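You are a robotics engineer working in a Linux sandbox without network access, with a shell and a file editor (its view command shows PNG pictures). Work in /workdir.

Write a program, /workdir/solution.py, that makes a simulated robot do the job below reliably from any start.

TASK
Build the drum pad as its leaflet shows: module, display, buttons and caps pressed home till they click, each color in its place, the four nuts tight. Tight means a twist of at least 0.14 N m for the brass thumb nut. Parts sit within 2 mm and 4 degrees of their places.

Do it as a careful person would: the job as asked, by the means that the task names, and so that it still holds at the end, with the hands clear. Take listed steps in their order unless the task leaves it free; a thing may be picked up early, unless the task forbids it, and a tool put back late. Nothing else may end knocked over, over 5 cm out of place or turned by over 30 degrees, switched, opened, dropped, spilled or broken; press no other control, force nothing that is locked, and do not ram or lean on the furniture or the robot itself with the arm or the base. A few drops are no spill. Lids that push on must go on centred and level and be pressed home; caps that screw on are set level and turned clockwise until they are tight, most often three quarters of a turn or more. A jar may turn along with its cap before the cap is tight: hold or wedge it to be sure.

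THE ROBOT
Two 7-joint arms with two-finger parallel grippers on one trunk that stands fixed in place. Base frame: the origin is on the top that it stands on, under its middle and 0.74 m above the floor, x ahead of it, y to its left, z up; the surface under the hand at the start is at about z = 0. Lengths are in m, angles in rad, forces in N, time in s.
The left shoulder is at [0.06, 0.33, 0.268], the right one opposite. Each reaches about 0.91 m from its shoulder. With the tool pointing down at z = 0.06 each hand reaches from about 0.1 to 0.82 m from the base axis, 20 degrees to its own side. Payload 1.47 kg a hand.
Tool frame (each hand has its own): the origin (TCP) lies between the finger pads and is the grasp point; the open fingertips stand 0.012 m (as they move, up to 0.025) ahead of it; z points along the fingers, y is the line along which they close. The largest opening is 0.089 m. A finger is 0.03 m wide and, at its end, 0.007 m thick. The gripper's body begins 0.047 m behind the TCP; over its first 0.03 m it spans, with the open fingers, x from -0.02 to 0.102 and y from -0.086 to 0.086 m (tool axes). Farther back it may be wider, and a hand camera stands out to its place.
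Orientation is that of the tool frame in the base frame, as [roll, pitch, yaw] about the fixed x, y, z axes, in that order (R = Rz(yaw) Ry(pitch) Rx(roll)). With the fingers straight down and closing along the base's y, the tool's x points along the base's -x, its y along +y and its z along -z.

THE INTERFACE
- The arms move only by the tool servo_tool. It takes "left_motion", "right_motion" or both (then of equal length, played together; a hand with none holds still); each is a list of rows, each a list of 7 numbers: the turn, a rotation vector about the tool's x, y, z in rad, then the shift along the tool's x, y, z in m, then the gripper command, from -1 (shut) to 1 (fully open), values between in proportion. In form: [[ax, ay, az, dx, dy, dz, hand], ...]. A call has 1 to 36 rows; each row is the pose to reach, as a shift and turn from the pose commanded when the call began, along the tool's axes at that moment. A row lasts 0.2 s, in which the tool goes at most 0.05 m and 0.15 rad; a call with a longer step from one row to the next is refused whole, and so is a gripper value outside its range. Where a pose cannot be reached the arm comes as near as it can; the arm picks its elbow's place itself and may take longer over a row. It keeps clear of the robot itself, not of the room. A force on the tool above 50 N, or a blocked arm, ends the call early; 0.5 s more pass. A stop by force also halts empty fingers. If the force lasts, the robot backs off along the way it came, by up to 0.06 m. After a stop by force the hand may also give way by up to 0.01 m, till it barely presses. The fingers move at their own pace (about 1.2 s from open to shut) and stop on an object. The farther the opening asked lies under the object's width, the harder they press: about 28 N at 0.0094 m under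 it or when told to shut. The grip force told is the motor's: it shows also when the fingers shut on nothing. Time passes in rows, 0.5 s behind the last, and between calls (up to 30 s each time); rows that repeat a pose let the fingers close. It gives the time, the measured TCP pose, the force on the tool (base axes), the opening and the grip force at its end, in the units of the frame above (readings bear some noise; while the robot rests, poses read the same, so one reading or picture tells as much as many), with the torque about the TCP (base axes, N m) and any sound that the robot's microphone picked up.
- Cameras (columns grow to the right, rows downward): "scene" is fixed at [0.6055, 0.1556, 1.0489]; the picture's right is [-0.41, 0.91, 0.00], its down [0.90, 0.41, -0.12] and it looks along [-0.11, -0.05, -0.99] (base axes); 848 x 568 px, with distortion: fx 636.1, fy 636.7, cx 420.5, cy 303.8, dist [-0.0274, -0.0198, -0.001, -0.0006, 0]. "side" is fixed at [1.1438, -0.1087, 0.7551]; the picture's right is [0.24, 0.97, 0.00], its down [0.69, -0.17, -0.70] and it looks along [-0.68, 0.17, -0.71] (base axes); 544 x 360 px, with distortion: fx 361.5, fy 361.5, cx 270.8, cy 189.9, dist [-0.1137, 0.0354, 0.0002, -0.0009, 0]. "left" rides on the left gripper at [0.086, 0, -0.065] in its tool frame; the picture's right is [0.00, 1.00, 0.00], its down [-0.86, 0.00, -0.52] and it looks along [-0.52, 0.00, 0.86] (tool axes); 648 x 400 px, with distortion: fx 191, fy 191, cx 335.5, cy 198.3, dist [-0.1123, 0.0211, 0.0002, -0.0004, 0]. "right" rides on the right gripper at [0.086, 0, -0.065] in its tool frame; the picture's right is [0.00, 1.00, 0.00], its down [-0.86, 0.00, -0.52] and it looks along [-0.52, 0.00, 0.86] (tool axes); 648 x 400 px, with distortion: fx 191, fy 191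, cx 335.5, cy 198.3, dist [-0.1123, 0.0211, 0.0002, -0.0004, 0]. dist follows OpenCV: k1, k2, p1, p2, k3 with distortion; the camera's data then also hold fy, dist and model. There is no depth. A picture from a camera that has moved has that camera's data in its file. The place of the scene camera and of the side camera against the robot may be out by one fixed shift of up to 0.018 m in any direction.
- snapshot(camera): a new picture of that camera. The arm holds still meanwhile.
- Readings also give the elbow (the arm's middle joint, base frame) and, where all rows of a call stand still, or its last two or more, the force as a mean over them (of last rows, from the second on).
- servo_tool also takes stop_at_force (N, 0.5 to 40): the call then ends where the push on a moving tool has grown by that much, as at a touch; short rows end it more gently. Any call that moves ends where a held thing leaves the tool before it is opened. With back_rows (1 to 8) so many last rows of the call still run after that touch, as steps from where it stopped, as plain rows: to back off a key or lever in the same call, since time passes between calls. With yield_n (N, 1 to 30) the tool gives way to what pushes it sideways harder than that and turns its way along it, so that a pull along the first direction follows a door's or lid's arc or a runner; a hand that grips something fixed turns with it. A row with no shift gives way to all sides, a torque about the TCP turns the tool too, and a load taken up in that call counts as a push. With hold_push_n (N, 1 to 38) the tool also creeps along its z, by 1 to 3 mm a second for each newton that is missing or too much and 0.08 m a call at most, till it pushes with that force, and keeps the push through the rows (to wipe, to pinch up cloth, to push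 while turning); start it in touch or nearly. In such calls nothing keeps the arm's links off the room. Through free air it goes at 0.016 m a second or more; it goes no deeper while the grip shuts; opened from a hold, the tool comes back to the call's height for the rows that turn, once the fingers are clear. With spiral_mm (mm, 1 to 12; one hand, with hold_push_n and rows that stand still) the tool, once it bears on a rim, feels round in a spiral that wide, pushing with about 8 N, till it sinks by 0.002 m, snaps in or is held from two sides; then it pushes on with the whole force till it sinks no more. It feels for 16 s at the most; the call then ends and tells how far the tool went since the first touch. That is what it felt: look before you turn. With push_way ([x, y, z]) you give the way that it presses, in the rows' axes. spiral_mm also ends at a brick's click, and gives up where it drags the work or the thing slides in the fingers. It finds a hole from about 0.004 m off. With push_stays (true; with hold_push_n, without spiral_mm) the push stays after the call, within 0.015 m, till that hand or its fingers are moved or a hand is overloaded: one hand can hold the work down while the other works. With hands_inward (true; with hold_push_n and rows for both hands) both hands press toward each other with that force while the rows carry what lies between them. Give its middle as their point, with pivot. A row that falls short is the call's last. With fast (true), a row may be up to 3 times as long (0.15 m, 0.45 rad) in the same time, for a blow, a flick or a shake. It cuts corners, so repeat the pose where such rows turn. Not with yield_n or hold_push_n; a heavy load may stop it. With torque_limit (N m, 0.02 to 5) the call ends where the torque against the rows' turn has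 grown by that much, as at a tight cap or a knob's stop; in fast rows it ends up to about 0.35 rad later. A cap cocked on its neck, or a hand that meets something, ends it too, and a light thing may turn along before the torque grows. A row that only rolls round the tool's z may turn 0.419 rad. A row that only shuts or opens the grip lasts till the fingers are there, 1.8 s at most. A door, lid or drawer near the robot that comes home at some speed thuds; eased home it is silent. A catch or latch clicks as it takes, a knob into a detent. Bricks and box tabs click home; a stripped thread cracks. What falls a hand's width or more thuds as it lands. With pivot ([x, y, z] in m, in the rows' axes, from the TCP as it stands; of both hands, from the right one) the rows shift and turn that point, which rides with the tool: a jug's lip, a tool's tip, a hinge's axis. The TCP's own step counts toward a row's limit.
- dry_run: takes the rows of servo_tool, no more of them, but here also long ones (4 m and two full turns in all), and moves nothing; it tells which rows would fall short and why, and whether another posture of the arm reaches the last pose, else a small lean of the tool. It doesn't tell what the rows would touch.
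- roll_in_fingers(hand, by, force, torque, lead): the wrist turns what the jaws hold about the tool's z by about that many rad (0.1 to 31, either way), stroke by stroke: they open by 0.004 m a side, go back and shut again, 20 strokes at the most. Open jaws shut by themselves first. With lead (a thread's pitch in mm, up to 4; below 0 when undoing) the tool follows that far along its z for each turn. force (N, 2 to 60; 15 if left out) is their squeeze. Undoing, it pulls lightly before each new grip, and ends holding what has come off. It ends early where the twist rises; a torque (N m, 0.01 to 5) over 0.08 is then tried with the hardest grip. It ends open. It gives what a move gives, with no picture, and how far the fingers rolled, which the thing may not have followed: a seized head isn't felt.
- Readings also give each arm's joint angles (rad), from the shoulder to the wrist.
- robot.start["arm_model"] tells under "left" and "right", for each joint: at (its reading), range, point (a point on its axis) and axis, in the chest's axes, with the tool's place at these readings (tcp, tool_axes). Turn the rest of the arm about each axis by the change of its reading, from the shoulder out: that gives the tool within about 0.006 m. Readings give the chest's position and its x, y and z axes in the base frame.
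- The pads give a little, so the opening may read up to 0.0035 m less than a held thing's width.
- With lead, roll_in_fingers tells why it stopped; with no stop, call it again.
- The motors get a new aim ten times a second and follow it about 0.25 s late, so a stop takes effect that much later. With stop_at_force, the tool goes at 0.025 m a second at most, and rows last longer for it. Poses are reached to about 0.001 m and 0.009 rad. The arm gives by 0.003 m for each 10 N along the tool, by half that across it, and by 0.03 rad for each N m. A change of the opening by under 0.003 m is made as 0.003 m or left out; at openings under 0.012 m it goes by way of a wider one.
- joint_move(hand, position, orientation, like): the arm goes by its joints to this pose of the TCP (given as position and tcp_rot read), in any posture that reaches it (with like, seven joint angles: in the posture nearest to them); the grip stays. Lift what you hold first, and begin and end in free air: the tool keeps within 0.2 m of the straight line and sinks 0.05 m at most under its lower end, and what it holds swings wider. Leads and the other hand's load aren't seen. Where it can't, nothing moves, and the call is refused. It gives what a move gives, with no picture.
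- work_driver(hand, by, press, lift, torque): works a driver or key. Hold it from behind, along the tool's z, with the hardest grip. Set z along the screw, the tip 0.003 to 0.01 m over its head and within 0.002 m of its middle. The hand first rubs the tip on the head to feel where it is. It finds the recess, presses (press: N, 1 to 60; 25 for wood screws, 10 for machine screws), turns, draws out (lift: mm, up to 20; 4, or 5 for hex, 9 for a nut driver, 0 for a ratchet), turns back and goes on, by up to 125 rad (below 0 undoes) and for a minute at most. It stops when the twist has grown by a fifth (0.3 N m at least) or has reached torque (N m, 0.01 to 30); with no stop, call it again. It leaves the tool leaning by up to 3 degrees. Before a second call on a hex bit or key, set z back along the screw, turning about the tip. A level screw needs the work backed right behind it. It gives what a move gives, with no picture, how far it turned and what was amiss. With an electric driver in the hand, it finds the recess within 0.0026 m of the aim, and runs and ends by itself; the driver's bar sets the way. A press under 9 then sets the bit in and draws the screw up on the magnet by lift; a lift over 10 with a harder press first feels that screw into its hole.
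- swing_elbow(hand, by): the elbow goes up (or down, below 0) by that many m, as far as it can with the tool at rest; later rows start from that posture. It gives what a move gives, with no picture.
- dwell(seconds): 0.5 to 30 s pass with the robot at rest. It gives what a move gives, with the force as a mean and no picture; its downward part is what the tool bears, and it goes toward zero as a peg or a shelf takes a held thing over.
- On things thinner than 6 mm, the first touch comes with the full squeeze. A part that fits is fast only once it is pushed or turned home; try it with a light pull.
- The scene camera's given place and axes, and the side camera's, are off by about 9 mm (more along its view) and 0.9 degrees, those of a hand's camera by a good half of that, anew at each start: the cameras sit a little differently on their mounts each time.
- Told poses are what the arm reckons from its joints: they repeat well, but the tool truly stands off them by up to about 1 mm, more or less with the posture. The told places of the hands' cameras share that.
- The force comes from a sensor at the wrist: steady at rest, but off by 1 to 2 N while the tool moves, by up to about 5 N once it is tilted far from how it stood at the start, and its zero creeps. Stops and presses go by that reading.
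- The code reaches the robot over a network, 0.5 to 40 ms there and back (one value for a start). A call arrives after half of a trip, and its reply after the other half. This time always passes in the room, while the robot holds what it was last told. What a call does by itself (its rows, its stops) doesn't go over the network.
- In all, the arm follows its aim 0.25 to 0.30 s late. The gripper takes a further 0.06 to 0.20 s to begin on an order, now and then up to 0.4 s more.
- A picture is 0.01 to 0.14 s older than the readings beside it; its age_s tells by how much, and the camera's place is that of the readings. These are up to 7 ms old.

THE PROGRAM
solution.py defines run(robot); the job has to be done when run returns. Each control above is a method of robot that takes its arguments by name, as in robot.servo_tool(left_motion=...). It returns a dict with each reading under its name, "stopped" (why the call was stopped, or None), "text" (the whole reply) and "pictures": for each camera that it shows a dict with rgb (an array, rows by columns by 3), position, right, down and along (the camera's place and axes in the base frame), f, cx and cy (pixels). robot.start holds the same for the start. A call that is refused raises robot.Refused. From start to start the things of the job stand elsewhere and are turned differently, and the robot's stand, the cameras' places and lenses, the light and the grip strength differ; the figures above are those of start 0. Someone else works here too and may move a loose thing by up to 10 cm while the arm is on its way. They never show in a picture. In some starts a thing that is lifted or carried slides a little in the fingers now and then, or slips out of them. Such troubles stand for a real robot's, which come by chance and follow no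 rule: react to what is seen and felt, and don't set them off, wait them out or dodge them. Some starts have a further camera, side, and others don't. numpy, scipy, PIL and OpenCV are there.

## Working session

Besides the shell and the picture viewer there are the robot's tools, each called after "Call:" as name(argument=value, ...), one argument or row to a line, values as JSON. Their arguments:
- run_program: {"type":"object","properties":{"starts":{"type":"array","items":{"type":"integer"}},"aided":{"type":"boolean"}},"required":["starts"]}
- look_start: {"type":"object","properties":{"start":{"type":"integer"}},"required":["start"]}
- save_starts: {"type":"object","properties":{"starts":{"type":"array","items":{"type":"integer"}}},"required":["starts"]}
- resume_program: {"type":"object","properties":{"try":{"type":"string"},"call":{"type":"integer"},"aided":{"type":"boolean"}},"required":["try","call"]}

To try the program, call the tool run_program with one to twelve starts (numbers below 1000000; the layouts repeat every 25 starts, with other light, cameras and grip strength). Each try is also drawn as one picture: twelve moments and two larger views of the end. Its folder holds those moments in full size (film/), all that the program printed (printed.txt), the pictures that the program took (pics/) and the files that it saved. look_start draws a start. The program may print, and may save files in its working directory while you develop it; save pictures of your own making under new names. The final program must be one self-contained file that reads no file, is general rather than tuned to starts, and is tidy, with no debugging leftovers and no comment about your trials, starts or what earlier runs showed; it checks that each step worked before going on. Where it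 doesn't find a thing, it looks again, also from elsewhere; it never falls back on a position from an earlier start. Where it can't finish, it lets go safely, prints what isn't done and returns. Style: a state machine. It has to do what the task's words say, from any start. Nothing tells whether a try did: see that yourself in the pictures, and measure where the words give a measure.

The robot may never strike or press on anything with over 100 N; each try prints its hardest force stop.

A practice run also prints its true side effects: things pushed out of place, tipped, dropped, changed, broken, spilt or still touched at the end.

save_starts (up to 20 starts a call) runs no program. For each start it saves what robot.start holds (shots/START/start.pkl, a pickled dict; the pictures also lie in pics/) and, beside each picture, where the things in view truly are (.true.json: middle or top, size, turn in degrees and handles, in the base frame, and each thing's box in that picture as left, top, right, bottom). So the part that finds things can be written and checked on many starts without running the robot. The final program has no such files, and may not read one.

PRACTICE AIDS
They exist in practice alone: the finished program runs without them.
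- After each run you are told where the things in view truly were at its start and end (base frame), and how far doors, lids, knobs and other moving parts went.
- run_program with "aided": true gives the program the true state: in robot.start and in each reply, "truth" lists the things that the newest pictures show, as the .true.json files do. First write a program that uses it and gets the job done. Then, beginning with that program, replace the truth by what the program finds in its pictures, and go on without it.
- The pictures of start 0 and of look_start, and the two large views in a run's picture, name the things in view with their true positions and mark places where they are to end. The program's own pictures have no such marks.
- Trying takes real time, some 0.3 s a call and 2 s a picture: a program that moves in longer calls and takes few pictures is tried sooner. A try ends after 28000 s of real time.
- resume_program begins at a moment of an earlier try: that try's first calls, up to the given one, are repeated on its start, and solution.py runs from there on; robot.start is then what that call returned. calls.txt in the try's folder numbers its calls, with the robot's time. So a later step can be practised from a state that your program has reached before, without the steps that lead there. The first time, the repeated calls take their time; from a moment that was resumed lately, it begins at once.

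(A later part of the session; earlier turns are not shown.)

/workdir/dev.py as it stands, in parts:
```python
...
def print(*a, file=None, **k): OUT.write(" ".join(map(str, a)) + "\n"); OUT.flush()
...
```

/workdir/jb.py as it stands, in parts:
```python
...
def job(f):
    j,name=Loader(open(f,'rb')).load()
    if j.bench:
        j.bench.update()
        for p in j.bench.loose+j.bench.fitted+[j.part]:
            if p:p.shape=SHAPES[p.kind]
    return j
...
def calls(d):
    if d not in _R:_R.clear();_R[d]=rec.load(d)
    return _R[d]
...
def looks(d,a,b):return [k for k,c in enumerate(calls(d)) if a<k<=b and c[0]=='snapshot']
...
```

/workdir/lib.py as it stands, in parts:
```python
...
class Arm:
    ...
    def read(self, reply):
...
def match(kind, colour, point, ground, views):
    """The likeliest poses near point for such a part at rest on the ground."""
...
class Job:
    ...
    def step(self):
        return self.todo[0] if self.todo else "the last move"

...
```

```bash
cd /workdir && cat src/d_arm.py; cat dev.py jb.py e1.py build.sh sm lg
```

```text
# ------------------------------------------------------------------------------------------------
# The arms
# ------------------------------------------------------------------------------------------------

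WRIST = np.array([0, 0, -0.25])
BRISK = (0.08, 0.3)
CARRYING = (0.035, 0.25)
STEADY = (0.03, 0.14)
SLOW = (0.005, 0.1)
FEELING = (0.002, 0.1)


class Setback(Exception):
    """Something didn't go as it should; the text tells what."""


class FellShort(Setback):
    """An arm couldn't get to where it was sent."""


def sag(joints):
    """How far the elbow has swung out of the upright plane through shoulder and wrist."""
    return abs(joints[2] * np.sin(joints[1]))


class Arm:
    """One arm: its readings, the pose last commanded (aim), its kinematics and its moves."""

    def __init__(self, robot, side):
        self.robot, self.side = robot, side
        chest = Pose(robot.start["chest position"], np.transpose(robot.start["chest axes"]))
        model = robot.start["arm_model"][side]
        self.zero, self.limits = np.array(model["at"]), np.array(model["range"])
        self.pivots, self.hinges = chest(model["point"]), unit(model["axis"] @ chest.R.T)
        tool_axes = turn(turn_vector(np.transpose(model["tool_axes"])))
        self.tool = chest * Pose(model["tcp"], tool_axes)
        self.shoulder, self.senses = self.pivots[0], np.sign(self.hinges[:, 2])
        outward = np.sign(self.shoulder[1]) * 25 * DEG
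        self.home = Pose(self.shoulder + 0.27 * level(outward), pointing(outward)).at_height(0.36)
        self.mount, self.bias, self.grip = MOUNT, np.zeros(3), FULL_OPENING
        self.missed, self.clicked = [], False
        self.read(robot.start)
        self.aim = self.pose

    def read(self, reply):
        def value(name):
            return np.array(reply[f"{self.side}_{name}"], float)

        axes = Rotation.from_euler("xyz", value("tcp_rot")).as_matrix()
        self.reading = Pose(value("position"), axes)
        self.joints, self.opening = value("joint angles"), float(value("gripper_width"))
        self.force, self.torque = value("ft_force"), value("ft_torque")
        self.clicked |= any(sound in str(reply.get("heard")) for sound in ("snap", "click"))
        return reply

    @property
    def pose(self):
        return self.reading.shifted(self.bias)

    @property
    def twist(self):
        """How far the last joint has turned the camera's side to the left."""
        return self.joints[6] * self.senses[6]

    def look(self):
        return View(self.robot.snapshot(camera=self.side)["pictures"][self.side], self)

    def azimuth(self, point):
        return heading(point - self.shoulder)

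    def forward(self, joints):
        """For rows of joint angles: the tool's poses, and a point and the axis of each joint."""
        link, points, axes = Poses(0 * joints[:, :3], [np.eye(3)] * len(joints)), [], []
        for pivot, hinge, angles in zip(self.pivots, self.hinges, (joints - self.zero).T):
            points.append(link.p + link.R @ pivot)
            axes.append(link.R @ hinge)
            turned = link.R @ Rotation.from_rotvec(np.outer(angles, hinge)).as_matrix()
            link = Poses(points[-1] - turned @ pivot, turned)
        return link * self.tool, np.stack(points, 1), np.stack(axes, 1)

    def approach(self, joints, places, axes, free=slice(7)):
        """Joint angles one least step nearer to these tool poses, and how far off they were."""
        reached, points, hinges = self.forward(joints)
        error = np.c_[places - reached.p, turn_vector(axes @ reached.R.transpose(0, 2, 1))]
        slope = np.concatenate([np.cross(hinges, reached.p[:, None] - points), hinges], 2)[:, free]
        step = np.linalg.solve(slope @ slope.transpose(0, 2, 1) + 1e-4 * np.eye(slope.shape[1]),
                               slope @ error[..., None])[..., 0]
        joints = joints.copy()
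        joints[:, free] += step / np.maximum(1, np.abs(step).max(1, keepdims=True) / 0.5)
        return joints, np.abs(error).max(1)

    def polar(self, tools):
        """The wrist's radius and azimuth about the shoulder, and the tool's angles from there."""
        wrist = tools.p + tools.R @ WRIST
        yaw, lean, roll = pointing_angles(tools.R)
        azimuth = self.azimuth(wrist)
        return np.array([apart(wrist, self.shoulder), azimuth, wrap(yaw - azimuth), lean, roll])

    def postures(self, tools):
        """Joint angles with the elbow high for these poses, and which are in easy reach."""
        _, azimuth, twist, lean, roll = self.polar(tools)
        joints = np.tile([0, 0, 0, 1.6, 0, np.pi - 1.6, 0], (len(tools), 1))
        joints[:, 0], joints[:, 6] = azimuth * self.senses[0], twist * self.senses[6]
        for share in np.minimum(np.arange(15) / 7, 1):
            axes = pointing(azimuth + twist, lean * share, roll * share)
            joints, error = self.approach(joints, tools.p + (tools.R - axes) @ WRIST, axes,
                                          [0, 1, 3, 4, 5, 6])
        spare = np.minimum(joints - self.limits[:, 0], self.limits[:, 1] - joints).min(1)
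        easy = ((error < MM) & (spare > 0.1) & (joints[:, 1] > -1)
                & (joints[:, 3] > 0.4) & (joints[:, 5] > 0.3))
        for pose in self.missed:
            easy &= (np.linalg.norm(tools.p - pose.p, axis=1) > 0.08) | (
                (tools.R * pose.R).sum((1, 2)) < 1 + 2 * np.cos(0.3))
        return joints, easy

    def arc(self, goal, ease=0):
        """A way round the shoulder to goal. With ease, the arm is drawn in and righted on the way."""
        ends = self.polar(Poses.of(self.aim, goal))
        ends[2, 0] = self.twist + wrap(ends[2, 0] - self.twist)
        share = np.linspace(0, 1, 25)
        radius, azimuth, twist, lean, roll = ends[:, :1] + share * np.diff(ends)
        bow = ease * np.sin(np.pi * share)
        axes = pointing(azimuth + twist, lean * (1 - bow), roll * (1 - bow))
        wrist = self.shoulder + (radius + bow * (0.42 - radius) / 2)[:, None] * level(azimuth)
        places = wrist - axes @ WRIST
        places[:, 2] = self.aim.p[2] + share * (goal.p[2] - self.aim.p[2])
        return Poses(places, axes)

    def play(self, poses, **options):
        """Runs through poses, one a row. True if it was stopped on the way."""
        command = float(np.clip(2 * self.grip / FULL_OPENING - 1, -1, 1))
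        for first in range(0, len(poses), 36):
            rows, last = [], np.zeros(3)
            for pose in poses[first:first + 36]:
                vector = turn_vector(self.aim.R.T @ pose.R)
                last = min(vector, vector - 2 * np.pi * unit(vector),
                           key=lambda v: np.linalg.norm(v - last))
                rows.append([*map(float, last), *map(float, self.aim.local(pose.p)), command])
            reply = self.read(self.robot.servo_tool(**{f"{self.side}_motion": rows}, **options))
            self.aim = self.pose if reply["stopped"] or "hold_push_n" in options else pose
            if reply["stopped"]:
                return True
        return False

    @staticmethod
    def spaced(path, pace):
        """Picks rows from a finely sampled path, evenly and no farther apart than pace allows."""
        steps = np.array([a.step_to(b) for a, b in zip(path, path[1:])])
        lengths = (np.linalg.norm(steps.reshape(-1, 2, 3), axis=2) / pace).max(1) + 1e-9
        gone, rows = np.r_[0, np.cumsum(lengths)], []
        for mark in np.linspace(0, gone[-1], int(np.ceil(gone[-1])) + 1)[1:]:
            k = min(np.searchsorted(gone, mark), len(steps)) - 1
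            rows.append(path[k].nudged(steps[k] * (mark - gone[k]) / lengths[k]))
        return rows

    def move(self, goal, pace=STEADY, **options):
        """A short, straight move. True if it was stopped."""
        return self.play(self.spaced([self.aim, goal], pace), **options)

    def lift(self, by):
        return self.move(self.aim.raised(by))

    def lower(self, by, force, pace=FEELING):
        """Goes down by so much, or till it touches with that force. True if it touched."""
        return self.move(self.aim.raised(-by), pace, stop_at_force=force)

    def before_sag(self, rows):
        """How many of the rows can be run before the elbow has sunk too far to one side."""
        joints, limit = self.joints[None], max(0.45, sag(self.joints) + 0.25)
        for count, pose in enumerate(rows, 1):
            for _ in range(2):
                joints, _ = self.approach(joints, pose.p, pose.R)
            if sag(joints[0]) > limit:
                break
        return count

    def follow(self, path, goal, pace):
        """Goes up to a path, along it and down to goal, and keeps the elbow high."""
        rows = []
        for leg in ([self.aim, path[0]], path, [path[-1], goal]):
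            if not all(pose.near(leg[0], 0.1 * MM, 0.001) for pose in leg):
                rows += self.spaced(leg, pace) + leg[-1:]
        rows = rows or [goal]
        while rows:
            count = self.before_sag(rows)
            if self.play(rows[:count], fast=pace is not STEADY):
                raise Setback(f"the {self.side} arm was stopped on its way")
            rows = rows[count:]
            if sag(self.joints) > 0.36:
                self.read(self.robot.swing_elbow(hand=self.side, by=0.3))
        if not self.pose.near(goal, 2 * MM, 0.015):
            self.play([goal] * 2)
        if not self.pose.near(goal, 2 * MM, 0.015) and self.pose.near(goal, 15 * MM, 0.1):
            self.aim = self.pose
            self.move(goal)
        if not self.pose.near(goal, 3 * MM, 0.03):
            self.aim = self.pose
            self.missed.append(goal)
            raise FellShort(f"the {self.side} arm fell short")

    def settle(self, goal, distance=0.45 * MM, angle=0.012):
        """Sinks a little, and takes out what the readings show it to be off the line above goal."""
        for _ in range(3):
            step = self.pose.step_to(goal)
            step[3:] *= np.linalg.norm(step[3:]) > angle
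            if np.linalg.norm(step[:2]) < distance and not step[3:].any():
                break
            self.move(self.aim.nudged(np.r_[0.7 * step[:2], -MM, 0.7 * step[3:]]))

    def open_to(self, opening):
        self.grip = opening
        self.play([self.aim])

    def press(self, forces, floor):
        """Presses down in stages, giving way sideways, till it clicks or the tool is at floor.

        forces(z) is the most that it may press with at the height z. It ends without load.
        """
        zero = self.force
        self.lower(self.pose.p[2] - floor, 4, (0.003, 0.1))
        for _ in range(30):
            push, z = self.force - zero, self.pose.p[2]
            if self.clicked or push[2] > forces(z) - 1 or z < floor:
                break
            depth = np.clip((forces(z) - push[2]) / 3.5, 0.7, 3.5)
            self.move(self.aim.shifted(np.r_[push[:2] / 7, -depth] * MM))
        self.move(self.pose)

    def roll_to(self, twist, step=0.41, **options):
        """Turns about the tool's axis till the last joint stands at twist. True if stopped."""
        angles = np.linspace(0, self.twist - twist, int(abs(self.twist - twist) / step) + 2)[1:]
        return self.play([self.aim * Pose.flat((0, 0, 0), a) for a in angles], **options)

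    def unwind(self):
        """In free air, brings the joints back to the usual posture if they have left it."""
        joints = self.postures(Poses.of(self.pose))[0][0]
        if np.abs(joints - self.joints).max() > 1.3:
            self.read(self.robot.joint_move(
                hand=self.side, position=self.reading.p.tolist(), like=joints.tolist(),
                orientation=Rotation.from_matrix(self.reading.R).as_euler("xyz").tolist()))
            self.aim = self.pose


# ---- development only: recorder ----
import pickle, time, traceback, os
OUT = open('out.txt', 'w')
np.set_printoptions(suppress=True, linewidth=200)
def log(*a):
    print(*[np.round(x, 4) if isinstance(x, (np.ndarray, float)) else x for x in a], file=OUT, flush=True)
def print(*a, file=None, **k): OUT.write(" ".join(map(str, a)) + "\n"); OUT.flush()
def things(o):
    T=o.get('truth',[]);return T['things'] if isinstance(T,dict) else T
class Recorder:
    def __init__(s, robot):
        s._r = robot; s.start = robot.start; s.Refused = robot.Refused; s.f = open('rec.pkl', 'wb'); s.last = robot.start; s.n = 0; s.clock = 0; s.truth=[]
        pickle.dump(('start', {}, s.slim(robot.start)), s.f); s.t0 = time.time()
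    def slim(s, o):
        o = dict(o)
        if o.get('pictures'): o['pictures'] = {c: {k: (cv2.imencode('.png', np.asarray(v,np.uint8))[1] if k == 'rgb' else v) for k, v in p.items()} for c, p in o['pictures'].items()}
        return o
    def __getattr__(s, name):
        def call(**kw):
            s.n += 1
            try:
                o = getattr(s._r, name)(**kw)
            except s._r.Refused as e:
                pickle.dump((name, kw, ('refused', str(e))), s.f); s.f.flush(); log('  REFUSED', name, str(e)); raise
            pickle.dump((name, kw, s.slim(o)), s.f); s.f.flush(); s.last = o; s.clock = o.get('clock', s.clock)
            if name == 'snapshot': s.truth = things(o)
            ex = {k[:22]: str(v)[:100].replace('the force on the tool changed by as much as','F').replace(' (right hand)','').replace(' (left hand)','') for k, v in o.items() if v is not None and not k.startswith('stopped in') and not (name=='swing_elbow' and 'out of reach' in k) and k not in ('text', 'taken', 'pictures', 'truth', 'clock', 'chest position', 'chest axes') and not k.startswith(('left_', 'right_', 'left joints', 'right joints', 'hardest', 'stops so'))}
            side = kw.get('hand') or ('left' if 'left_motion' in kw else 'right')
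            opts = {k: v for k, v in kw.items() if not k.endswith('motion') and k != 'fast'}
            if name != 'snapshot': log('     #%d %.1f %s %s n%d' % (s.n, s.clock, side[0], name[:5], len(kw.get(side + '_motion', []))), (np.array(o[side + '_position']) * 1000).round(1), 'w%.1f' % (o[side + '_gripper_width'] * 1000), 'F', o[side + '_ft_force'], 'Tz', o[side + '_ft_torque'][2], opts or '', ex or '')
            else: log('     #%d look' % s.n, kw['camera'])
            return o
        return call
def desc(p):
    if not p:return 'NONE'
    a=pointing_angles(p.pick.R);b=pointing_angles(p.put.R)
    return '%s %s c%.1f pick(l%d r%d) put(l%d R%.2f)'%(p.arm.side[0],'FIT' if p.final else 'stage',p.cost,a[1]/DEG,a[2]/DEG,b[1]/DEG,apart(p.put.p,p.arm.shoulder))
def versus(robot, pose, word):
    T=[t for t in robot.truth if word in t['name']]
    if not T: return ''
    t=min(T,key=lambda t:np.linalg.norm(pose.p-t['centre']));e=(pose.p-t['centre'])/MM
    return '' if np.linalg.norm(e)>25 else 'ERR %s tilt %.1f/%s yaw %.2f'%(e.round(2),pose.tilt/DEG,t['tilt'],wrap(pose.yaw-t['yaw']*DEG)/DEG)
class Saver(pickle.Pickler):
    def persistent_id(s, o):
        if isinstance(o, Recorder): return 'robot'
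        if isinstance(o, Relief): return 'relief'
class Loader(pickle.Unpickler):
    def persistent_load(s, k): return s.robot if k == 'robot' else None
    def find_class(s, m, n): return globals()[n] if n in globals() and not m.startswith(('numpy','builtins','copy')) else super().find_class(m, n)
def load_job(path, robot):
    L = Loader(open(path, 'rb')); L.robot = robot; job, name = L.load()
    if job.bench:
        job.bench.update()
        for p in job.bench.loose+job.bench.fitted+[job.part]:
            if p:p.shape=SHAPES[p.kind]
    return job, name
STATES = [n for n in ('survey choose search inspect take_panel fit_panel check_panel take_part set_down fit_part press screw check_nut recover finish').split() if hasattr(Job, n)]
def instrument():
    import sys, types
    if __name__ not in sys.modules or getattr(sys.modules[__name__], 'Job', None) is not Job:
        m = types.ModuleType(__name__); m.__dict__.update(globals()); sys.modules[__name__] = m
    os.makedirs('st', exist_ok=True)
    def wrapped(name, f):
        def state(job):
            r = job.robot
            if name != 'choose':
                log('STATE #%d %.1f %s %s wall %d' % (r.n, r.clock, name, job.step, time.time() - r.t0))
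                with open('st/%d_%s.pkl' % (r.n, name), 'wb') as o: Saver(o).dump((job, name))
            if globals().get('STOP') and STOP(job, name): return None
            try: nxt = f(job)
            except Setback as e: log('SETBACK', job.step, e); raise
            if name == 'survey': log('  parts', len(job.bench.loose), 'bias', [(a.bias/MM).round(1) for a in job.arms])
            if name == 'inspect' and job.part: log('  part sc %.2f lead %.2f tilt %d' % (job.part.score, job.part.lead, job.part.pose.tilt / DEG), desc(job.plan), versus(r, job.part.pose, job.part.kind))
            return nxt
        return state
    for n in STATES: setattr(Job, n, wrapped(n, getattr(Job, n)))
    f0 = Job.lower_in
    def lower_in(job, *a):
        k = job.step.kind
        log('  held', (job.held.p / MM).round(2), (turn_vector((job.seat*job.held.inverse()).R@job.plan.put.R.T) / DEG).round(2), versus(job.robot, job.arm.pose * job.held, k))
        for n in job.bench.mounted: log('  ', n, versus(job.robot, job.bench.panels[n], n))
        try: return f0(job, *a)
        finally: log('  height %.1f' % (job.height() / MM), 'clicked', job.arm.clicked, 'xy', (job.arm.pose.R.T@((job.arm.pose * job.held).p - job.seat.p) / MM).round(2)[:2])
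    Job.lower_in = lower_in
    f2 = globals()['in_fingers']
    def in_fingers(part, view):
        o = f2(part, view); log('  in_fingers', (part.pose.step_to(o) * [1000,1000,1000,57.3,57.3,57.3]).round(1)[[0,5]]); return o
    globals()['in_fingers'] = in_fingers
    f3 = Arm.press
    def press(arm, forces, floor):
        n = arm.robot.n; f3(arm, forces, floor); log('  pressed calls', arm.robot.n - n, 'over floor %.1f' % ((arm.pose.p[2] - floor) / MM), arm.clicked)
    Arm.press = press
    f1 = globals()['fit_edges']
    def fit_edges(*a, **k):
        o = f1(*a, **k); log('  fit_edges n%d share %.2f' % (len(a[0]), o[1]), (a[1].step_to(o[0]) * [1000,1000,1000,57.3,57.3,57.3]).round(2)); return o
    globals()['fit_edges'] = fit_edges
def run(robot):
    robot = Recorder(robot); instrument()
    try:
        if globals().get('RESUME'):
            job, name = load_job(RESUME, robot); robot.n = int(os.path.basename(RESUME).split('_')[0])
            job.survey = getattr(job, name); job.run()
        else:
            job = Job(robot)
            if globals().get('PREP'): PREP(job)
            job.run()
    except Exception: log(traceback.format_exc()); raise
    log('END', robot.clock, 'real', int(time.time() - robot.t0), 'rss', __import__('resource').getrusage(0).ru_maxrss // 1024, len(job.todo), len(job.doubtful))
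# offline: load a job state and recorded views
import pickle,glob,sys,numpy as np,cv2,rec,lib
from lib import *
np.set_printoptions(suppress=True,linewidth=200,precision=2)
class Rb:
    class Refused(Exception):pass
class Loader(pickle.Unpickler):
    def persistent_load(s,k):return Rb if k=='robot' else None
    def find_class(s,m,n):return getattr(lib,n) if hasattr(lib,n) and not m.startswith(('numpy','builtins','copy')) else super().find_class(m,n)
def rd(run,start):return 'runs/%03d_start%d'%(run,start)
def states(d,name=''):return sorted((int(f.split('/')[-1].split('_')[0]),f) for f in glob.glob(d+'/st/*%s.pkl'%name))
def job(f):
    j,name=Loader(open(f,'rb')).load()
    if j.bench:
        j.bench.update()
        for p in j.bench.loose+j.bench.fitted+[j.part]:
            if p:p.shape=SHAPES[p.kind]
    return j
_R={}
def calls(d):
    if d not in _R:_R.clear();_R[d]=rec.load(d)
    return _R[d]
def view(d,j,k):
    r=calls(d);c=r[k][1]['camera'];a={a.side:a for a in j.arms}.get(c)
    i=k
    while isinstance(r[i][2],tuple) or 'left_position' not in r[i][2]:i-=1
    if a:a.read(r[i][2])
    v=View(rec.pic(r[k][2]['pictures'][c]),a);v.call=k;v.truth=rec.things(r[k][2])
    if not a and j.scene_camera:v.told=j.scene_camera
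    return j.bench.paint(v)
def looks(d,a,b):return [k for k,c in enumerate(calls(d)) if a<k<=b and c[0]=='snapshot']
def truth(v,word,p):
    T=[t for t in v.truth if word in t['name']]
    return min(T,key=lambda t:np.linalg.norm(p-t['centre'])) if T else None
def crop(v,x,half=0.03,n=240,edges=None):
    c=v.camera;z=unit(x-c.p);a=unit(np.cross(c.R[:,1],z));b=np.cross(z,a);t=np.linspace(-half,half,n)
    P=x+t[None,:,None]*a+t[:,None,None]*b;m=v.project(P).astype(np.float32)
    im=cv2.remap(v.rgb,m[...,0],m[...,1],cv2.INTER_CUBIC).clip(0,255).astype(np.uint8)
    if edges is not None and len(edges):
        Q=edges[:,:3];q=(Q-c.p)*(np.linalg.norm(x-c.p)/((Q-c.p)@z))[...,None]+c.p-x
        for p in np.stack([q@a,q@b],-1)/(2*half)*(n-1)+(n-1)/2:
            if np.abs(p).max()<3000:cv2.circle(im,tuple(np.round(p*16).astype(int)),14,(255,0,255),-1,cv2.LINE_AA,4)
    return im
def sheet(ims,cols,f='v/a.png'):
    ims=list(ims)+[0*ims[0]]*(-len(ims)%cols)
    cv2.imwrite(f,np.vstack([np.hstack(ims[i:i+cols]) for i in range(0,len(ims),cols)])[...,::-1])
STOP=lambda job,name: job.robot.clock>2600
#!/bin/bash
# ./build.sh [extra.py ...] -> solution.py ; always also lib.py
cd /workdir; cat src/*.py > lib.py; cat lib.py "$@" > solution.py
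#!/usr/bin/env python3
# sm RUN : one summary per start
import sys,glob,re
for d in sorted(glob.glob('runs/%03d_start*'%int(sys.argv[1])),key=lambda d:int(d.split('start')[1])):
    if len(sys.argv)>2 and d.split('start')[1] not in sys.argv[2:]:continue
    L=open(d+'/out.txt').read().splitlines();n=0;ev=[];step='';presses=0;name=''
    for l in L:
        m=re.match(r'\s+#(\d+) ',l)
        if m:n=int(m[1])
        if l.startswith('STATE'):
            w=l.split();name=w[3];step=' '.join(w[5:-2]).replace(' at ','').replace(', ',',')
            if name=='search':ev.append('#%d search %s'%(n,step))
        if l.startswith('SETBACK'):ev.append('#%d %s %s: %s'%(n,name,step,re.sub(r'SETBACK the \w+( \w+ at \(.*?\))? ','',l)))
        if m and re.search('lean|would meet|blocked|left the|thud|crack|out of reac',l) and not (ev and ev[-1].startswith('  ') and n-int(ev[-1].split()[0][1:])<6):ev.append('  #%d %s'%(n,l[l.rfind('{'):][:130]))
        if l.startswith('  held'):presses=0
        if l.startswith('  pressed'):presses+=1
        if l.startswith('  height') and presses>1:ev.append('#%d hops %d %s'%(n,presses,step))
        if 'REFUSED' in l or 'Error' in l:ev.append(l[:200])
    print('==',d,L[-2][:70],'|',L[-1]);print('\n'.join(ev[:40]))
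#!/bin/bash
# lg RUN START [from_call to_call] : summary, or full lines between calls
f=$(ls -d runs/$(printf %03d $1)_start$2)/out.txt
if [ -z "$3" ]; then grep -v '^     #\|fit_edges\|^Setback' $f | sed 's/ wall [0-9]*//; s/STATE //; s/  */ /g' | cut -c1-170
else awk -v a=$3 -v b=$4 '/^     #/{n=substr($1,2)+0} n>=a&&n<=b' $f | sed "s/  */ /g; s/'//g; s/ servo//; s/stop_at_force/saf/; s/stopped: stopped in //" | cut -c1-200; fi
```

```bash
cd /workdir && ./sm 18; cat t32.py; cat rec.py | head -40
```

```text
== runs/018_start50 All done. | END 2012.8 real 4647 rss 377 0 0
#159 hops 7 slate display(0,52)
#161 fit_part slate display(0,52): it has slid in the fingers
#251 hops 7 slate display(0,52)
#253 fit_part slate display(0,52): it has slid in the fingers
#340 hops 7 slate display(0,52)
#342 fit_part slate display(0,52): it has slid in the fingers
#424 hops 7 slate display(0,52)
#426 fit_part slate display(0,52): it has slid in the fingers
#521 hops 7 slate display(0,52)
#523 fit_part slate display(0,52): it has slid in the fingers
#616 hops 7 slate display(0,52)
#618 fit_part slate display(0,52): it has slid in the fingers
#707 hops 7 slate display(0,52)
#865 hops 5 brass nut(100,72)
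#1233 hops 2 green button(24,-8)
#1481 fit_part red cap(-72,52): the case doesn't show where it was
== runs/018_start51 Not done: the blue button at (72, -8), the white button at (-72, -50), | END 1594.8 real 3536 rss 383 9 0
#145 hops 5 slate display(0,52)
#213 hops 3 brass nut(-100,-72)
#521 search yellow button(-24,-8)
#648 hops 5 green button(24,-8)
  #681 {'stopped': 'stopped in row 5: the held thing left the tool; the commanded pose is now the measured '}
#751 hops 7 blue button(72,-8)
#752 fit_part blue button(72,-8): it left the fingers
#755 search blue button(72,-8)
  #1025 {'stopped': 'stopped in row 5: the held thing left the tool; the commanded pose is now the measured o'}
== runs/018_start52 Not done: the brass nut at (-100, 72). | END 1736.2 real 4001 rss 376 0 1
#272 hops 4 brass nut(100,72)
#390 inspect brass nut(-100,72): there is no way to take it
#403 inspect brass nut(-100,72): there is no way to take it
#504 hops 7 brass nut(-100,72)
#684 hops 3 yellow button(-24,-8)
#738 hops 4 green button(24,-8)
#1114 fit_part blue cap(72,52): the case doesn't show where it was
#1131 fit_part blue cap(72,52): the case doesn't show where it was
#1147 fit_part blue cap(72,52): the case doesn't show where it was
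== runs/018_start53 All done. | END 1180.8 real 2710 rss 380 0 0

== runs/018_start54 All done. | END 1432.1 real 3181 rss 362 0 0
#168 hops 7 slate display(0,52)
#753 fit_part red button(24,-50): the case doesn't show where it was
#769 fit_part red button(24,-50): the case doesn't show where it was
== runs/018_start55 All done. | END 1543.7 real 3807 rss 372 0 0
#169 hops 7 slate display(0,52)
#305 hops 11 slate display(0,52)
#305 fit_part slate display(0,52): it doesn't go in
#623 hops 4 brass nut(-100,72)
#978 hops 3 red button(24,-50)
#1105 fit_part green cap(38,52): the case doesn't show where it was
== runs/018_start56 All done. | END 1354.4 real 3023 rss 377 0 0
  #714 {'stopped': 'stopped in row 8: the held thing left the tool; the commanded pose is now the measured '}
#714 fit_part red cap(-72,52): the right arm was stopped on its way
#717 search red cap(-72,52)
#843 fit_part green cap(38,52): the case doesn't show where it was
#859 fit_part green cap(38,52): the case doesn't show where it was
#875 fit_part green cap(38,52): the case doesn't show where it was
== runs/018_start57 Not done: the green cap at (38, 52), the blue cap at (72, 52). | END 1615.0 real 3654 rss 377 2 0
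#401 hops 4 brass nut(-100,72)
#762 hops 4 red button(24,-50)
#833 hops 3 blue button(72,-50)
#856 fit_part red cap(-72,52): the case doesn't show where it was
#875 fit_part red cap(-72,52): the case doesn't show where it was
#913 fit_part yellow cap(-38,52): the case doesn't show where it was
#958 fit_part green cap(38,52): the case doesn't show where it was
#974 fit_part green cap(38,52): the case doesn't show where it was
#990 fit_part green cap(38,52): the case doesn't show where it was
#1006 fit_part green cap(38,52): the case doesn't show where it was
#1022 fit_part green cap(38,52): the case doesn't show where it was
#1038 fit_part green cap(38,52): the case doesn't show where it was
#1054 fit_part green cap(38,52): the case doesn't show where it was
#1070 fit_part green cap(38,52): the case doesn't show where it was
#1087 fit_part green cap(38,52): the case doesn't show where it was
== runs/018_start58 Not done: the white button at (-24, -50), the red button at (24, -50), | END 1382.1 real 2906 rss 376 7 0
  #467 {'stopped': 'stopped in row 7: the held thing left the tool; the commanded pose is now the measured '}
#467 fit_part yellow button(-24,-8): the right arm was stopped on its way
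#470 search yellow button(-24,-8)
  #572 {'stopped': 'stopped in row 7: the held thing left the tool; the commanded pose is now the measured o'}
#572 fit_part green button(24,-8): the left arm was stopped on its way
#575 search green button(24,-8)
  #652 {'stopped': 'stopped in row 7: the held thing left the tool; the commanded pose is now the measured o'}
#652 fit_part white button(-72,-50): the left arm was stopped on its way
#655 search white button(-72,-50)
#727 fit_part white button(-24,-50): the case doesn't show where it was
#743 fit_part white button(-24,-50): the case doesn't show where it was
#759 fit_part white button(-24,-50): the case doesn't show where it was
#775 fit_part white button(-24,-50): the case doesn't show where it was
#792 fit_part white button(-24,-50): the case doesn't show where it was
#809 fit_part white button(-24,-50): the case doesn't show where it was
#827 fit_part white button(-24,-50): the case doesn't show where it was
#843 fit_part white button(-24,-50): the case doesn't show where it was
#860 fit_part white button(-24,-50): the case doesn't show where it was
== runs/018_start59 All done. | END 1443.5 real 3312 rss 365 0 0
#123 hops 3 slate display(0,52)
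#293 hops 5 brass nut(100,72)
#811 hops 3 red button(24,-50)
from jb import *
import lib
ims=[]
F=lib.fit_edges;log=[]
def fe(edges,pose,views,*a):
    o=F(edges,pose,views,*a);log.append((edges,pose,o));return o
lib.fit_edges=fe
for st,k in [(58,727),(57,958),(56,843),(54,753)]:
    d=rd(18,st);S=[s for s in states(d,'fit_part') if s[0]<k];j=job(S[-1][1]);L=looks(d,S[-1][0],k)[0];v=view(d,j,L)
    j.held=in_fingers(j.part.at(j.held),v);v.hide(j.arm.pose(j.part.at(j.held).skin));log.clear()
    try:j.bench.locate(v)
    except Setback:pass
    print(st,[(len(e),round(o[1],2),(p.step_to(o[0])*[1e3,1e3,1e3,57,57,57])[[0,1,5]]) for e,p,o in log])
    e,p,o=log[0];E=placed(e,o[0]);s=v.sees(E[:,:3]);px,nrm,f=v.trace(E,1.2);ok=f&(np.abs(((v.project(E[:,:3])-px)*nrm).sum(1))<0.8)
    print(s.sum(),f.sum(),ok.sum())
    im=cv2.resize((255*(v.rgb/255)**0.6).astype(np.uint8),None,fx=1.4,fy=1.4)
    for q,a,b in zip(v.project(E[:,:3]),s,ok):
        if a:cv2.circle(im,tuple(((q+0.5)*1.4).astype(int)),1,(0,255,0) if b else (255,0,255),-1)
    ims.append(im[:480,50:850])
sheet(ims,2)
import pickle
def load(d):
    out=[];f=open(d+'/rec.pkl','rb')
    while True:
        try: out.append(pickle.load(f))
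        except Exception: return out
def pic(p):
    import cv2
    p=dict(p)
    if p['rgb'].ndim<3: p['rgb']=cv2.imdecode(p['rgb'],1)
    return p
def things(o):
    T=o.get('truth',[]);return T['things'] if isinstance(T,dict) else T
def views(d,upto=10**9,first=0):
    import lib
    r=load(d)
    class Rb: start=r[0][2]
    arms={s:lib.Arm(Rb,s) for s in('left','right')};V=[]
    for k,(name,kw,o) in enumerate(r):
        if isinstance(o,tuple) or k>upto:continue
        if 'left_position' in o:
            for a in arms.values():a.read(o)
        if name=='snapshot' and k>=first:
            c=kw['camera'];v=lib.View(pic(o['pictures'][c]),arms.get(c));v.name=c;v.call=k;v.truth=things(o);v.w=arms[c].opening if c in arms else None;V.append(v)
    return arms,V,r
def draw(v,edges,scale=2,im=None,col=(255,0,255)):
    import cv2,numpy as np
    if im is None: im=cv2.resize(v.rgb.astype(np.uint8),None,fx=scale,fy=scale,interpolation=cv2.INTER_CUBIC)
    for p in v.project(edges[:,:3]):
        if np.abs(p).max()<3000: cv2.circle(im,tuple(np.round(((p+.5)*scale-.5)*16).astype(int)),16,col,-1,cv2.LINE_AA,4)
    return im
```

```bash
cd /workdir && export OMP_NUM_THREADS=1 && python3 t32.py
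```

```text
58 [(241, np.float64(0.42), array([ 0.48,  0.05, -0.07])), (241, np.float64(0.42), array([-1.52,  0.05, -0.08]))]
217 106 90
57 [(203, np.float64(0.35), array([0.75, 0.13, 0.42])), (203, np.float64(0.4), array([-0.94,  2.03,  0.32]))]
159 76 57
56 [(232, np.float64(0.44), array([ 0.15,  0.56, -0.27])), (232, np.float64(0.35), array([-1.69, -0.2 ,  0.91]))]
173 96 76
54 [(251, np.float64(0.42), array([-0.14, -0.29, -0.09])), (251, np.float64(0.43), array([-0.12, -0.24, -0.16]))]
189 98 80
```

View /workdir/v/a.png

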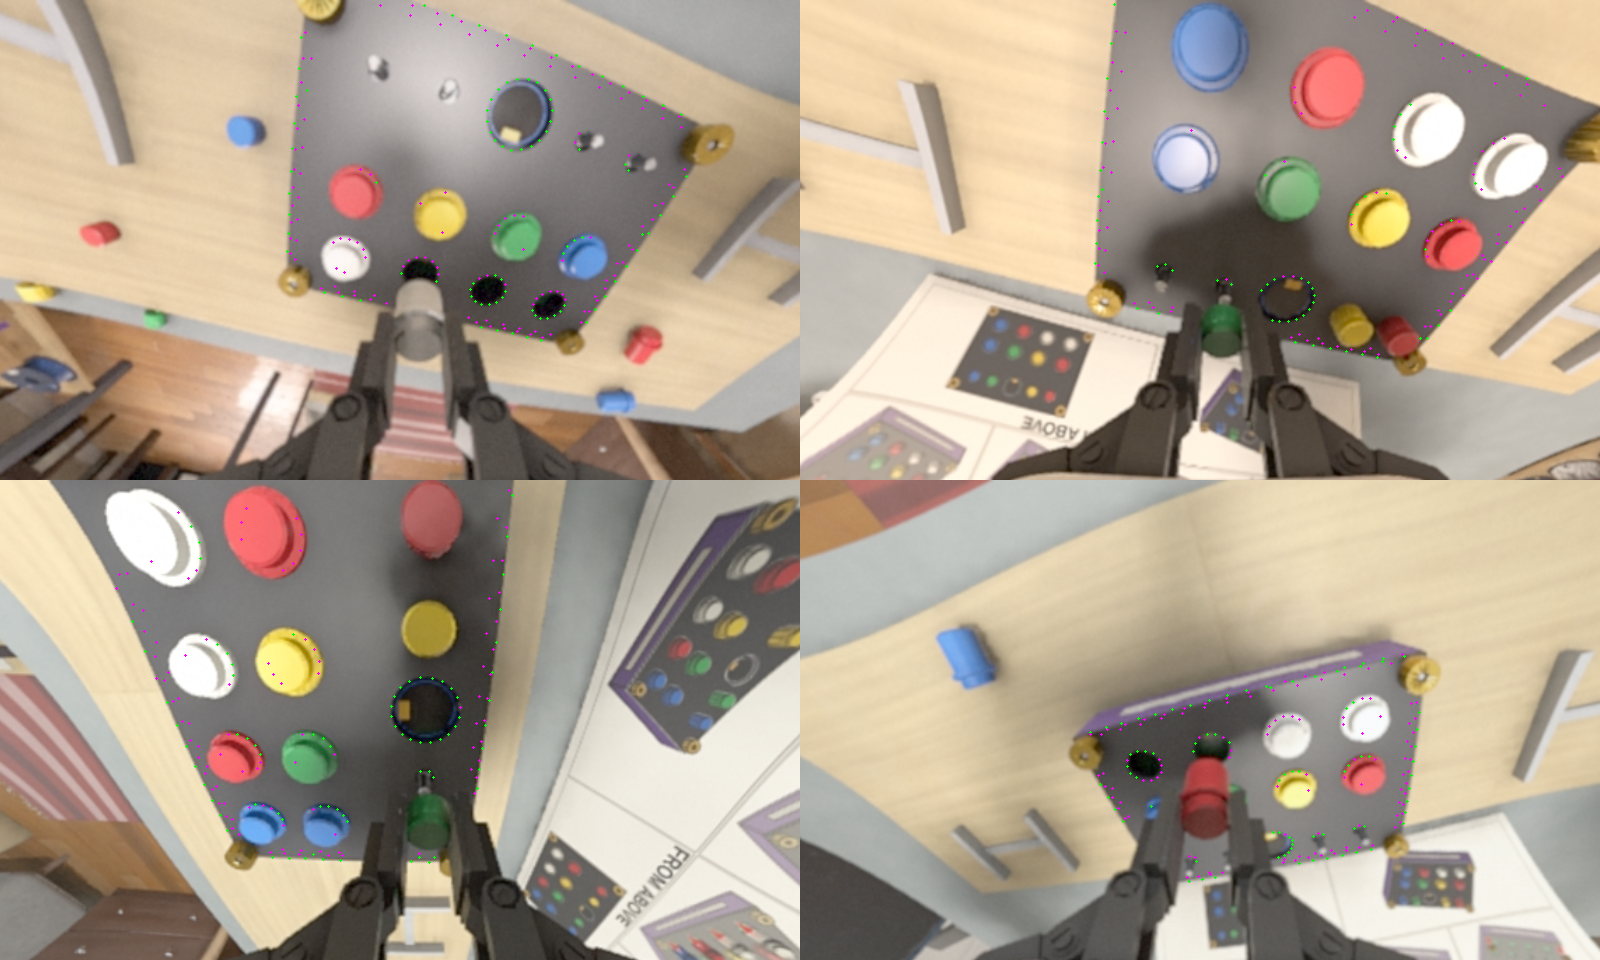

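```bash
cd /workdir && cat > t33.py <<'E'
import glob,re,sys,numpy as np
from collections import defaultdict
R=defaultdict(list)
for d in sorted(glob.glob('runs/%03d_start*'%int(sys.argv[1]))):
    st=d.split('start')[1];inf=None
    for l in open(d+'/out.txt'):
        if l.startswith('STATE'):
            w=l.split();kind=w[6] if len(w)>8 else w[5];n=w[1];pr=0;step=' '.join(w[5:-2])
        if l.startswith('  in_fingers'):inf=l.split('[')[1].split(']')[0].split()
        if l.startswith('  pressed'):pr+=1
        m=re.match(r'\s+#\d+ [\d.]+ (\w) ',l)
        if m:side=m[1]
        if l.startswith('  height'):
            xy=[float(x) for x in l.split('[')[1].split(']')[0].split()]
            R[kind].append((st,n,side,pr,float(l.split()[1]),'True' in l,xy,inf,step))
for k in R:
    A=np.array([r[6] for r in R[k]]);print(k,len(A),'mean',A.mean(0).round(2),'sd',A.std(0).round(2),'clicked',sum(r[5] for r in R[k]))
    if k in sys.argv[2:]:
        for r in R[k]:print('   ',*r)
E
python3 t33.py 18 nut
```

```text
board 10 mean [ 0.16 -0.05] sd [0.39 0.36] clicked 0
module 10 mean [0.29 0.13] sd [0.34 0.34] clicked 10
display 20 mean [ 0.67 -0.63] sd [0.82 0.66] clicked 8
plate 10 mean [0.14 0.08] sd [0.35 0.24] clicked 0
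nut 40 mean [-0.22  0.09] sd [0.64 0.64] clicked 0
    50 #750 r 1 4.7 False [0.11, -0.07] ['-0.3', '0.'] brass nut at (-100, -72)
    50 #816 r 5 4.6 False [-1.03, -1.73] ['-0.4', '-0.'] brass nut at (100, 72)
    50 #914 r 1 4.8 False [-0.01, 0.48] ['-0.3', '-0.'] brass nut at (100, -72)
    50 #1007 l 1 4.7 False [0.21, 0.19] ['-0.2', '-0.'] brass nut at (-100, 72)
    51 #183 r 3 6.6 False [-0.15, 1.29] ['-1.1', '0.'] brass nut at (-100, -72)
    51 #266 r 1 5.0 False [-1.24, 0.0] ['-0.7', '0.'] brass nut at (100, 72)
    51 #338 l 1 4.7 False [-0.34, 0.01] ['-0.6', '-0.'] brass nut at (100, -72)
    51 #406 l 1 4.5 False [-0.66, 1.78] ['-0.9', '0.'] brass nut at (-100, 72)
    52 #166 r 1 4.4 False [-0.15, 0.37] ['-0.6', '-0.'] brass nut at (-100, -72)
    52 #234 r 4 3.9 False [-1.56, -0.56] ['-0.3', '-0.'] brass nut at (100, 72)
    52 #321 r 1 4.7 False [-0.4, -0.18] ['-0.4', '-0.'] brass nut at (100, -72)
    52 #432 r 7 -0.8 False [1.77, -0.68] ['1.9', '0.'] brass nut at (-100, 72)
    53 #126 r 1 4.6 False [-0.13, 0.79] ['-0.2', '-0.'] brass nut at (-100, -72)
    53 #196 l 1 4.3 False [-0.71, -0.09] ['-0.7', '0.'] brass nut at (100, 72)
    53 #263 l 1 4.5 False [0.2, -0.51] ['-0.7', '0.'] brass nut at (100, -72)
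    53 #331 l 1 4.5 False [-0.53, 0.85] ['-0.5', '-0.'] brass nut at (-100, 72)
    54 #211 r 1 4.8 False [0.61, 0.33] ['0.2', '-0.'] brass nut at (-100, -72)
    54 #274 r 1 4.6 False [-0.01, 0.24] ['-0.4', '0.'] brass nut at (100, 72)
    54 #338 r 1 4.6 False [0.81, 0.49] ['0.2', '-0.'] brass nut at (100, -72)
    54 #419 r 1 4.2 False [-0.38, -0.17] ['-0.3', '-0.'] brass nut at (-100, 72)
    55 #380 r 1 4.7 False [-0.69, 0.06] ['-1.4', '-0.'] brass nut at (-100, -72)
    55 #446 r 1 4.7 False [-0.34, 0.19] ['-0.5', '-0.'] brass nut at (100, 72)
    55 #522 r 1 4.8 False [0.06, -0.36] ['-0.5', '0.'] brass nut at (100, -72)
    55 #587 r 4 4.1 False [-0.78, 0.25] ['-1.', '0.'] brass nut at (-100, 72)
    56 #157 r 1 4.4 False [-0.02, -0.45] ['-0.9', '-0.'] brass nut at (-100, -72)
    56 #220 r 1 4.6 False [-0.47, -0.29] ['-0.3', '-0.'] brass nut at (100, 72)
    56 #285 r 1 4.7 False [0.04, 0.11] ['-0.1', '-0.'] brass nut at (100, -72)
    56 #350 r 1 4.6 False [0.19, -0.19] ['-0.1', '0.'] brass nut at (-100, 72)
    57 #136 r 1 4.8 False [-0.1, 0.53] ['-0.5', '0.'] brass nut at (-100, -72)
    57 #200 r 1 4.5 False [0.14, 0.19] ['-0.5', '0.'] brass nut at (100, 72)
    57 #289 r 1 4.9 False [0.0, -0.09] ['-1.1', '0.'] brass nut at (100, -72)
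    57 #356 r 4 3.7 False [-1.84, -0.11] ['-0.8', '-0.'] brass nut at (-100, 72)
    58 #133 r 1 4.6 False [0.02, 0.32] ['-0.1', '-0.'] brass nut at (-100, -72)
    58 #207 r 1 4.6 False [0.22, 0.28] ['-0.5', '0.'] brass nut at (100, 72)
    58 #271 r 1 4.7 False [0.34, -0.19] ['-0.5', '-0.'] brass nut at (100, -72)
    58 #340 l 1 4.8 False [0.36, 0.18] ['-0.2', '-0.'] brass nut at (-100, 72)
    59 #181 r 1 5.9 False [-0.3, 1.44] ['-0.3', '-0.'] brass nut at (-100, -72)
    59 #251 r 5 4.3 False [-1.45, -1.46] ['-0.9', '0.'] brass nut at (100, 72)
    59 #379 r 1 4.8 False [-0.31, 0.21] ['-0.3', '-0.'] brass nut at (100, -72)
    59 #446 r 1 5.2 False [-0.39, 0.19] ['-0.6', '0.'] brass nut at (-100, 72)
button 73 mean [-0.21  0.08] sd [0.53 0.36] clicked 72
cap 30 mean [0.3  0.09] sd [0.68 0.45] clicked 26
```

```bash
cd /workdir && cat src/a_geometry.py | sed -n 1,208p | grep -n "def \|^class" ; cat > mk33.py <<'E'
# cache the fitting views of a run with the tool's final pose
from jb import *
import re,copy
run=int(sys.argv[1]);out=[]
for d in sorted(glob.glob('runs/%03d_start*'%run)):
    n=0;ends=[];pr=0
    for l in open(d+'/out.txt'):
        m=re.match(r'\s+#(\d+) ',l)
        if m:n=int(m[1])
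        if l.startswith('STATE'):s=int(l.split()[1][1:]);name=l.split()[3];pr=0
        if l.startswith('  pressed'):pr+=1
        if l.startswith('  height') and name=='fit_part':ends.append((s,n,pr,float(l.split()[1]),'True' in l))
    for s,n,pr,h,cl in ends:
        f=d+'/st/%d_fit_part.pkl'%s;j=job(f);L=looks(d,s,n)[0]
        r=calls(d);j.arm.read(r[n][2]);final=j.arm.pose;force=j.arm.force
        i=L
        while 'left_position' not in r[i][2]:i-=1
        out.append(dict(f=f,look=r[L][2],read=r[i][2],final=final,force=force,pr=pr,h=h,cl=cl,kind=j.step.kind,name='%s #%d %s'%(d[-2:],s,j.step),side=j.arm.side))
pickle.dump(out,open('fits%d.pkl'%run,'wb'));print(len(out))
E
export OMP_NUM_THREADS=1; time python3 mk33.py 18; ls -la fits18.pkl
```

```text
27:def turn(vector):
31:def turn_vector(matrix):
35:def unit(vector):
39:def wrap(angle):
43:def heading(vector):
47:def level(angle):
51:def apart(a, b):
56:def pointing(yaw, lean=0.0, roll=0.0):
62:def pointing_angles(axes):
67:def combinations(*choices):
72:def upper_hull(values):
80:class Pose:
83:    def __init__(self, p=(0, 0, 0), R=np.eye(3)):
87:    def flat(p, yaw):
90:    def __call__(self, points):
93:    def __mul__(self, other):
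96:    def local(self, points):
99:    def inverse(self):
102:    def shifted(self, by):
105:    def raised(self, by):
108:    def at_height(self, z):
111:    def nudged(self, step):
115:    def step_to(self, other):
118:    def near(self, other, distance, angle):
123:    def yaw(self):
127:    def axis(self):
131:    def tilt(self):
135:class Poses:
138:    def __init__(self, p, R):
142:    def of(*poses):
145:    def __len__(self):
148:    def __getitem__(self, index):
151:    def __call__(self, points):
154:    def __mul__(self, pose):
157:    def raised(self, by):
161:def ring(u, v, z, radius, count):
168:def line(start, end, count):
175:def frame(u, v, z, width, depth, across, along):
183:def placed(edges, pose):
187:def box_points(low, high, spacing):
195:def least_squares(residuals, count, firmness, noise, rounds=4):
173
-rw-r--r-- 1 agent agent 65940398 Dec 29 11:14 fits18.pkl
real	0m2.918s
user	0m2.425s
sys	0m0.274s
```

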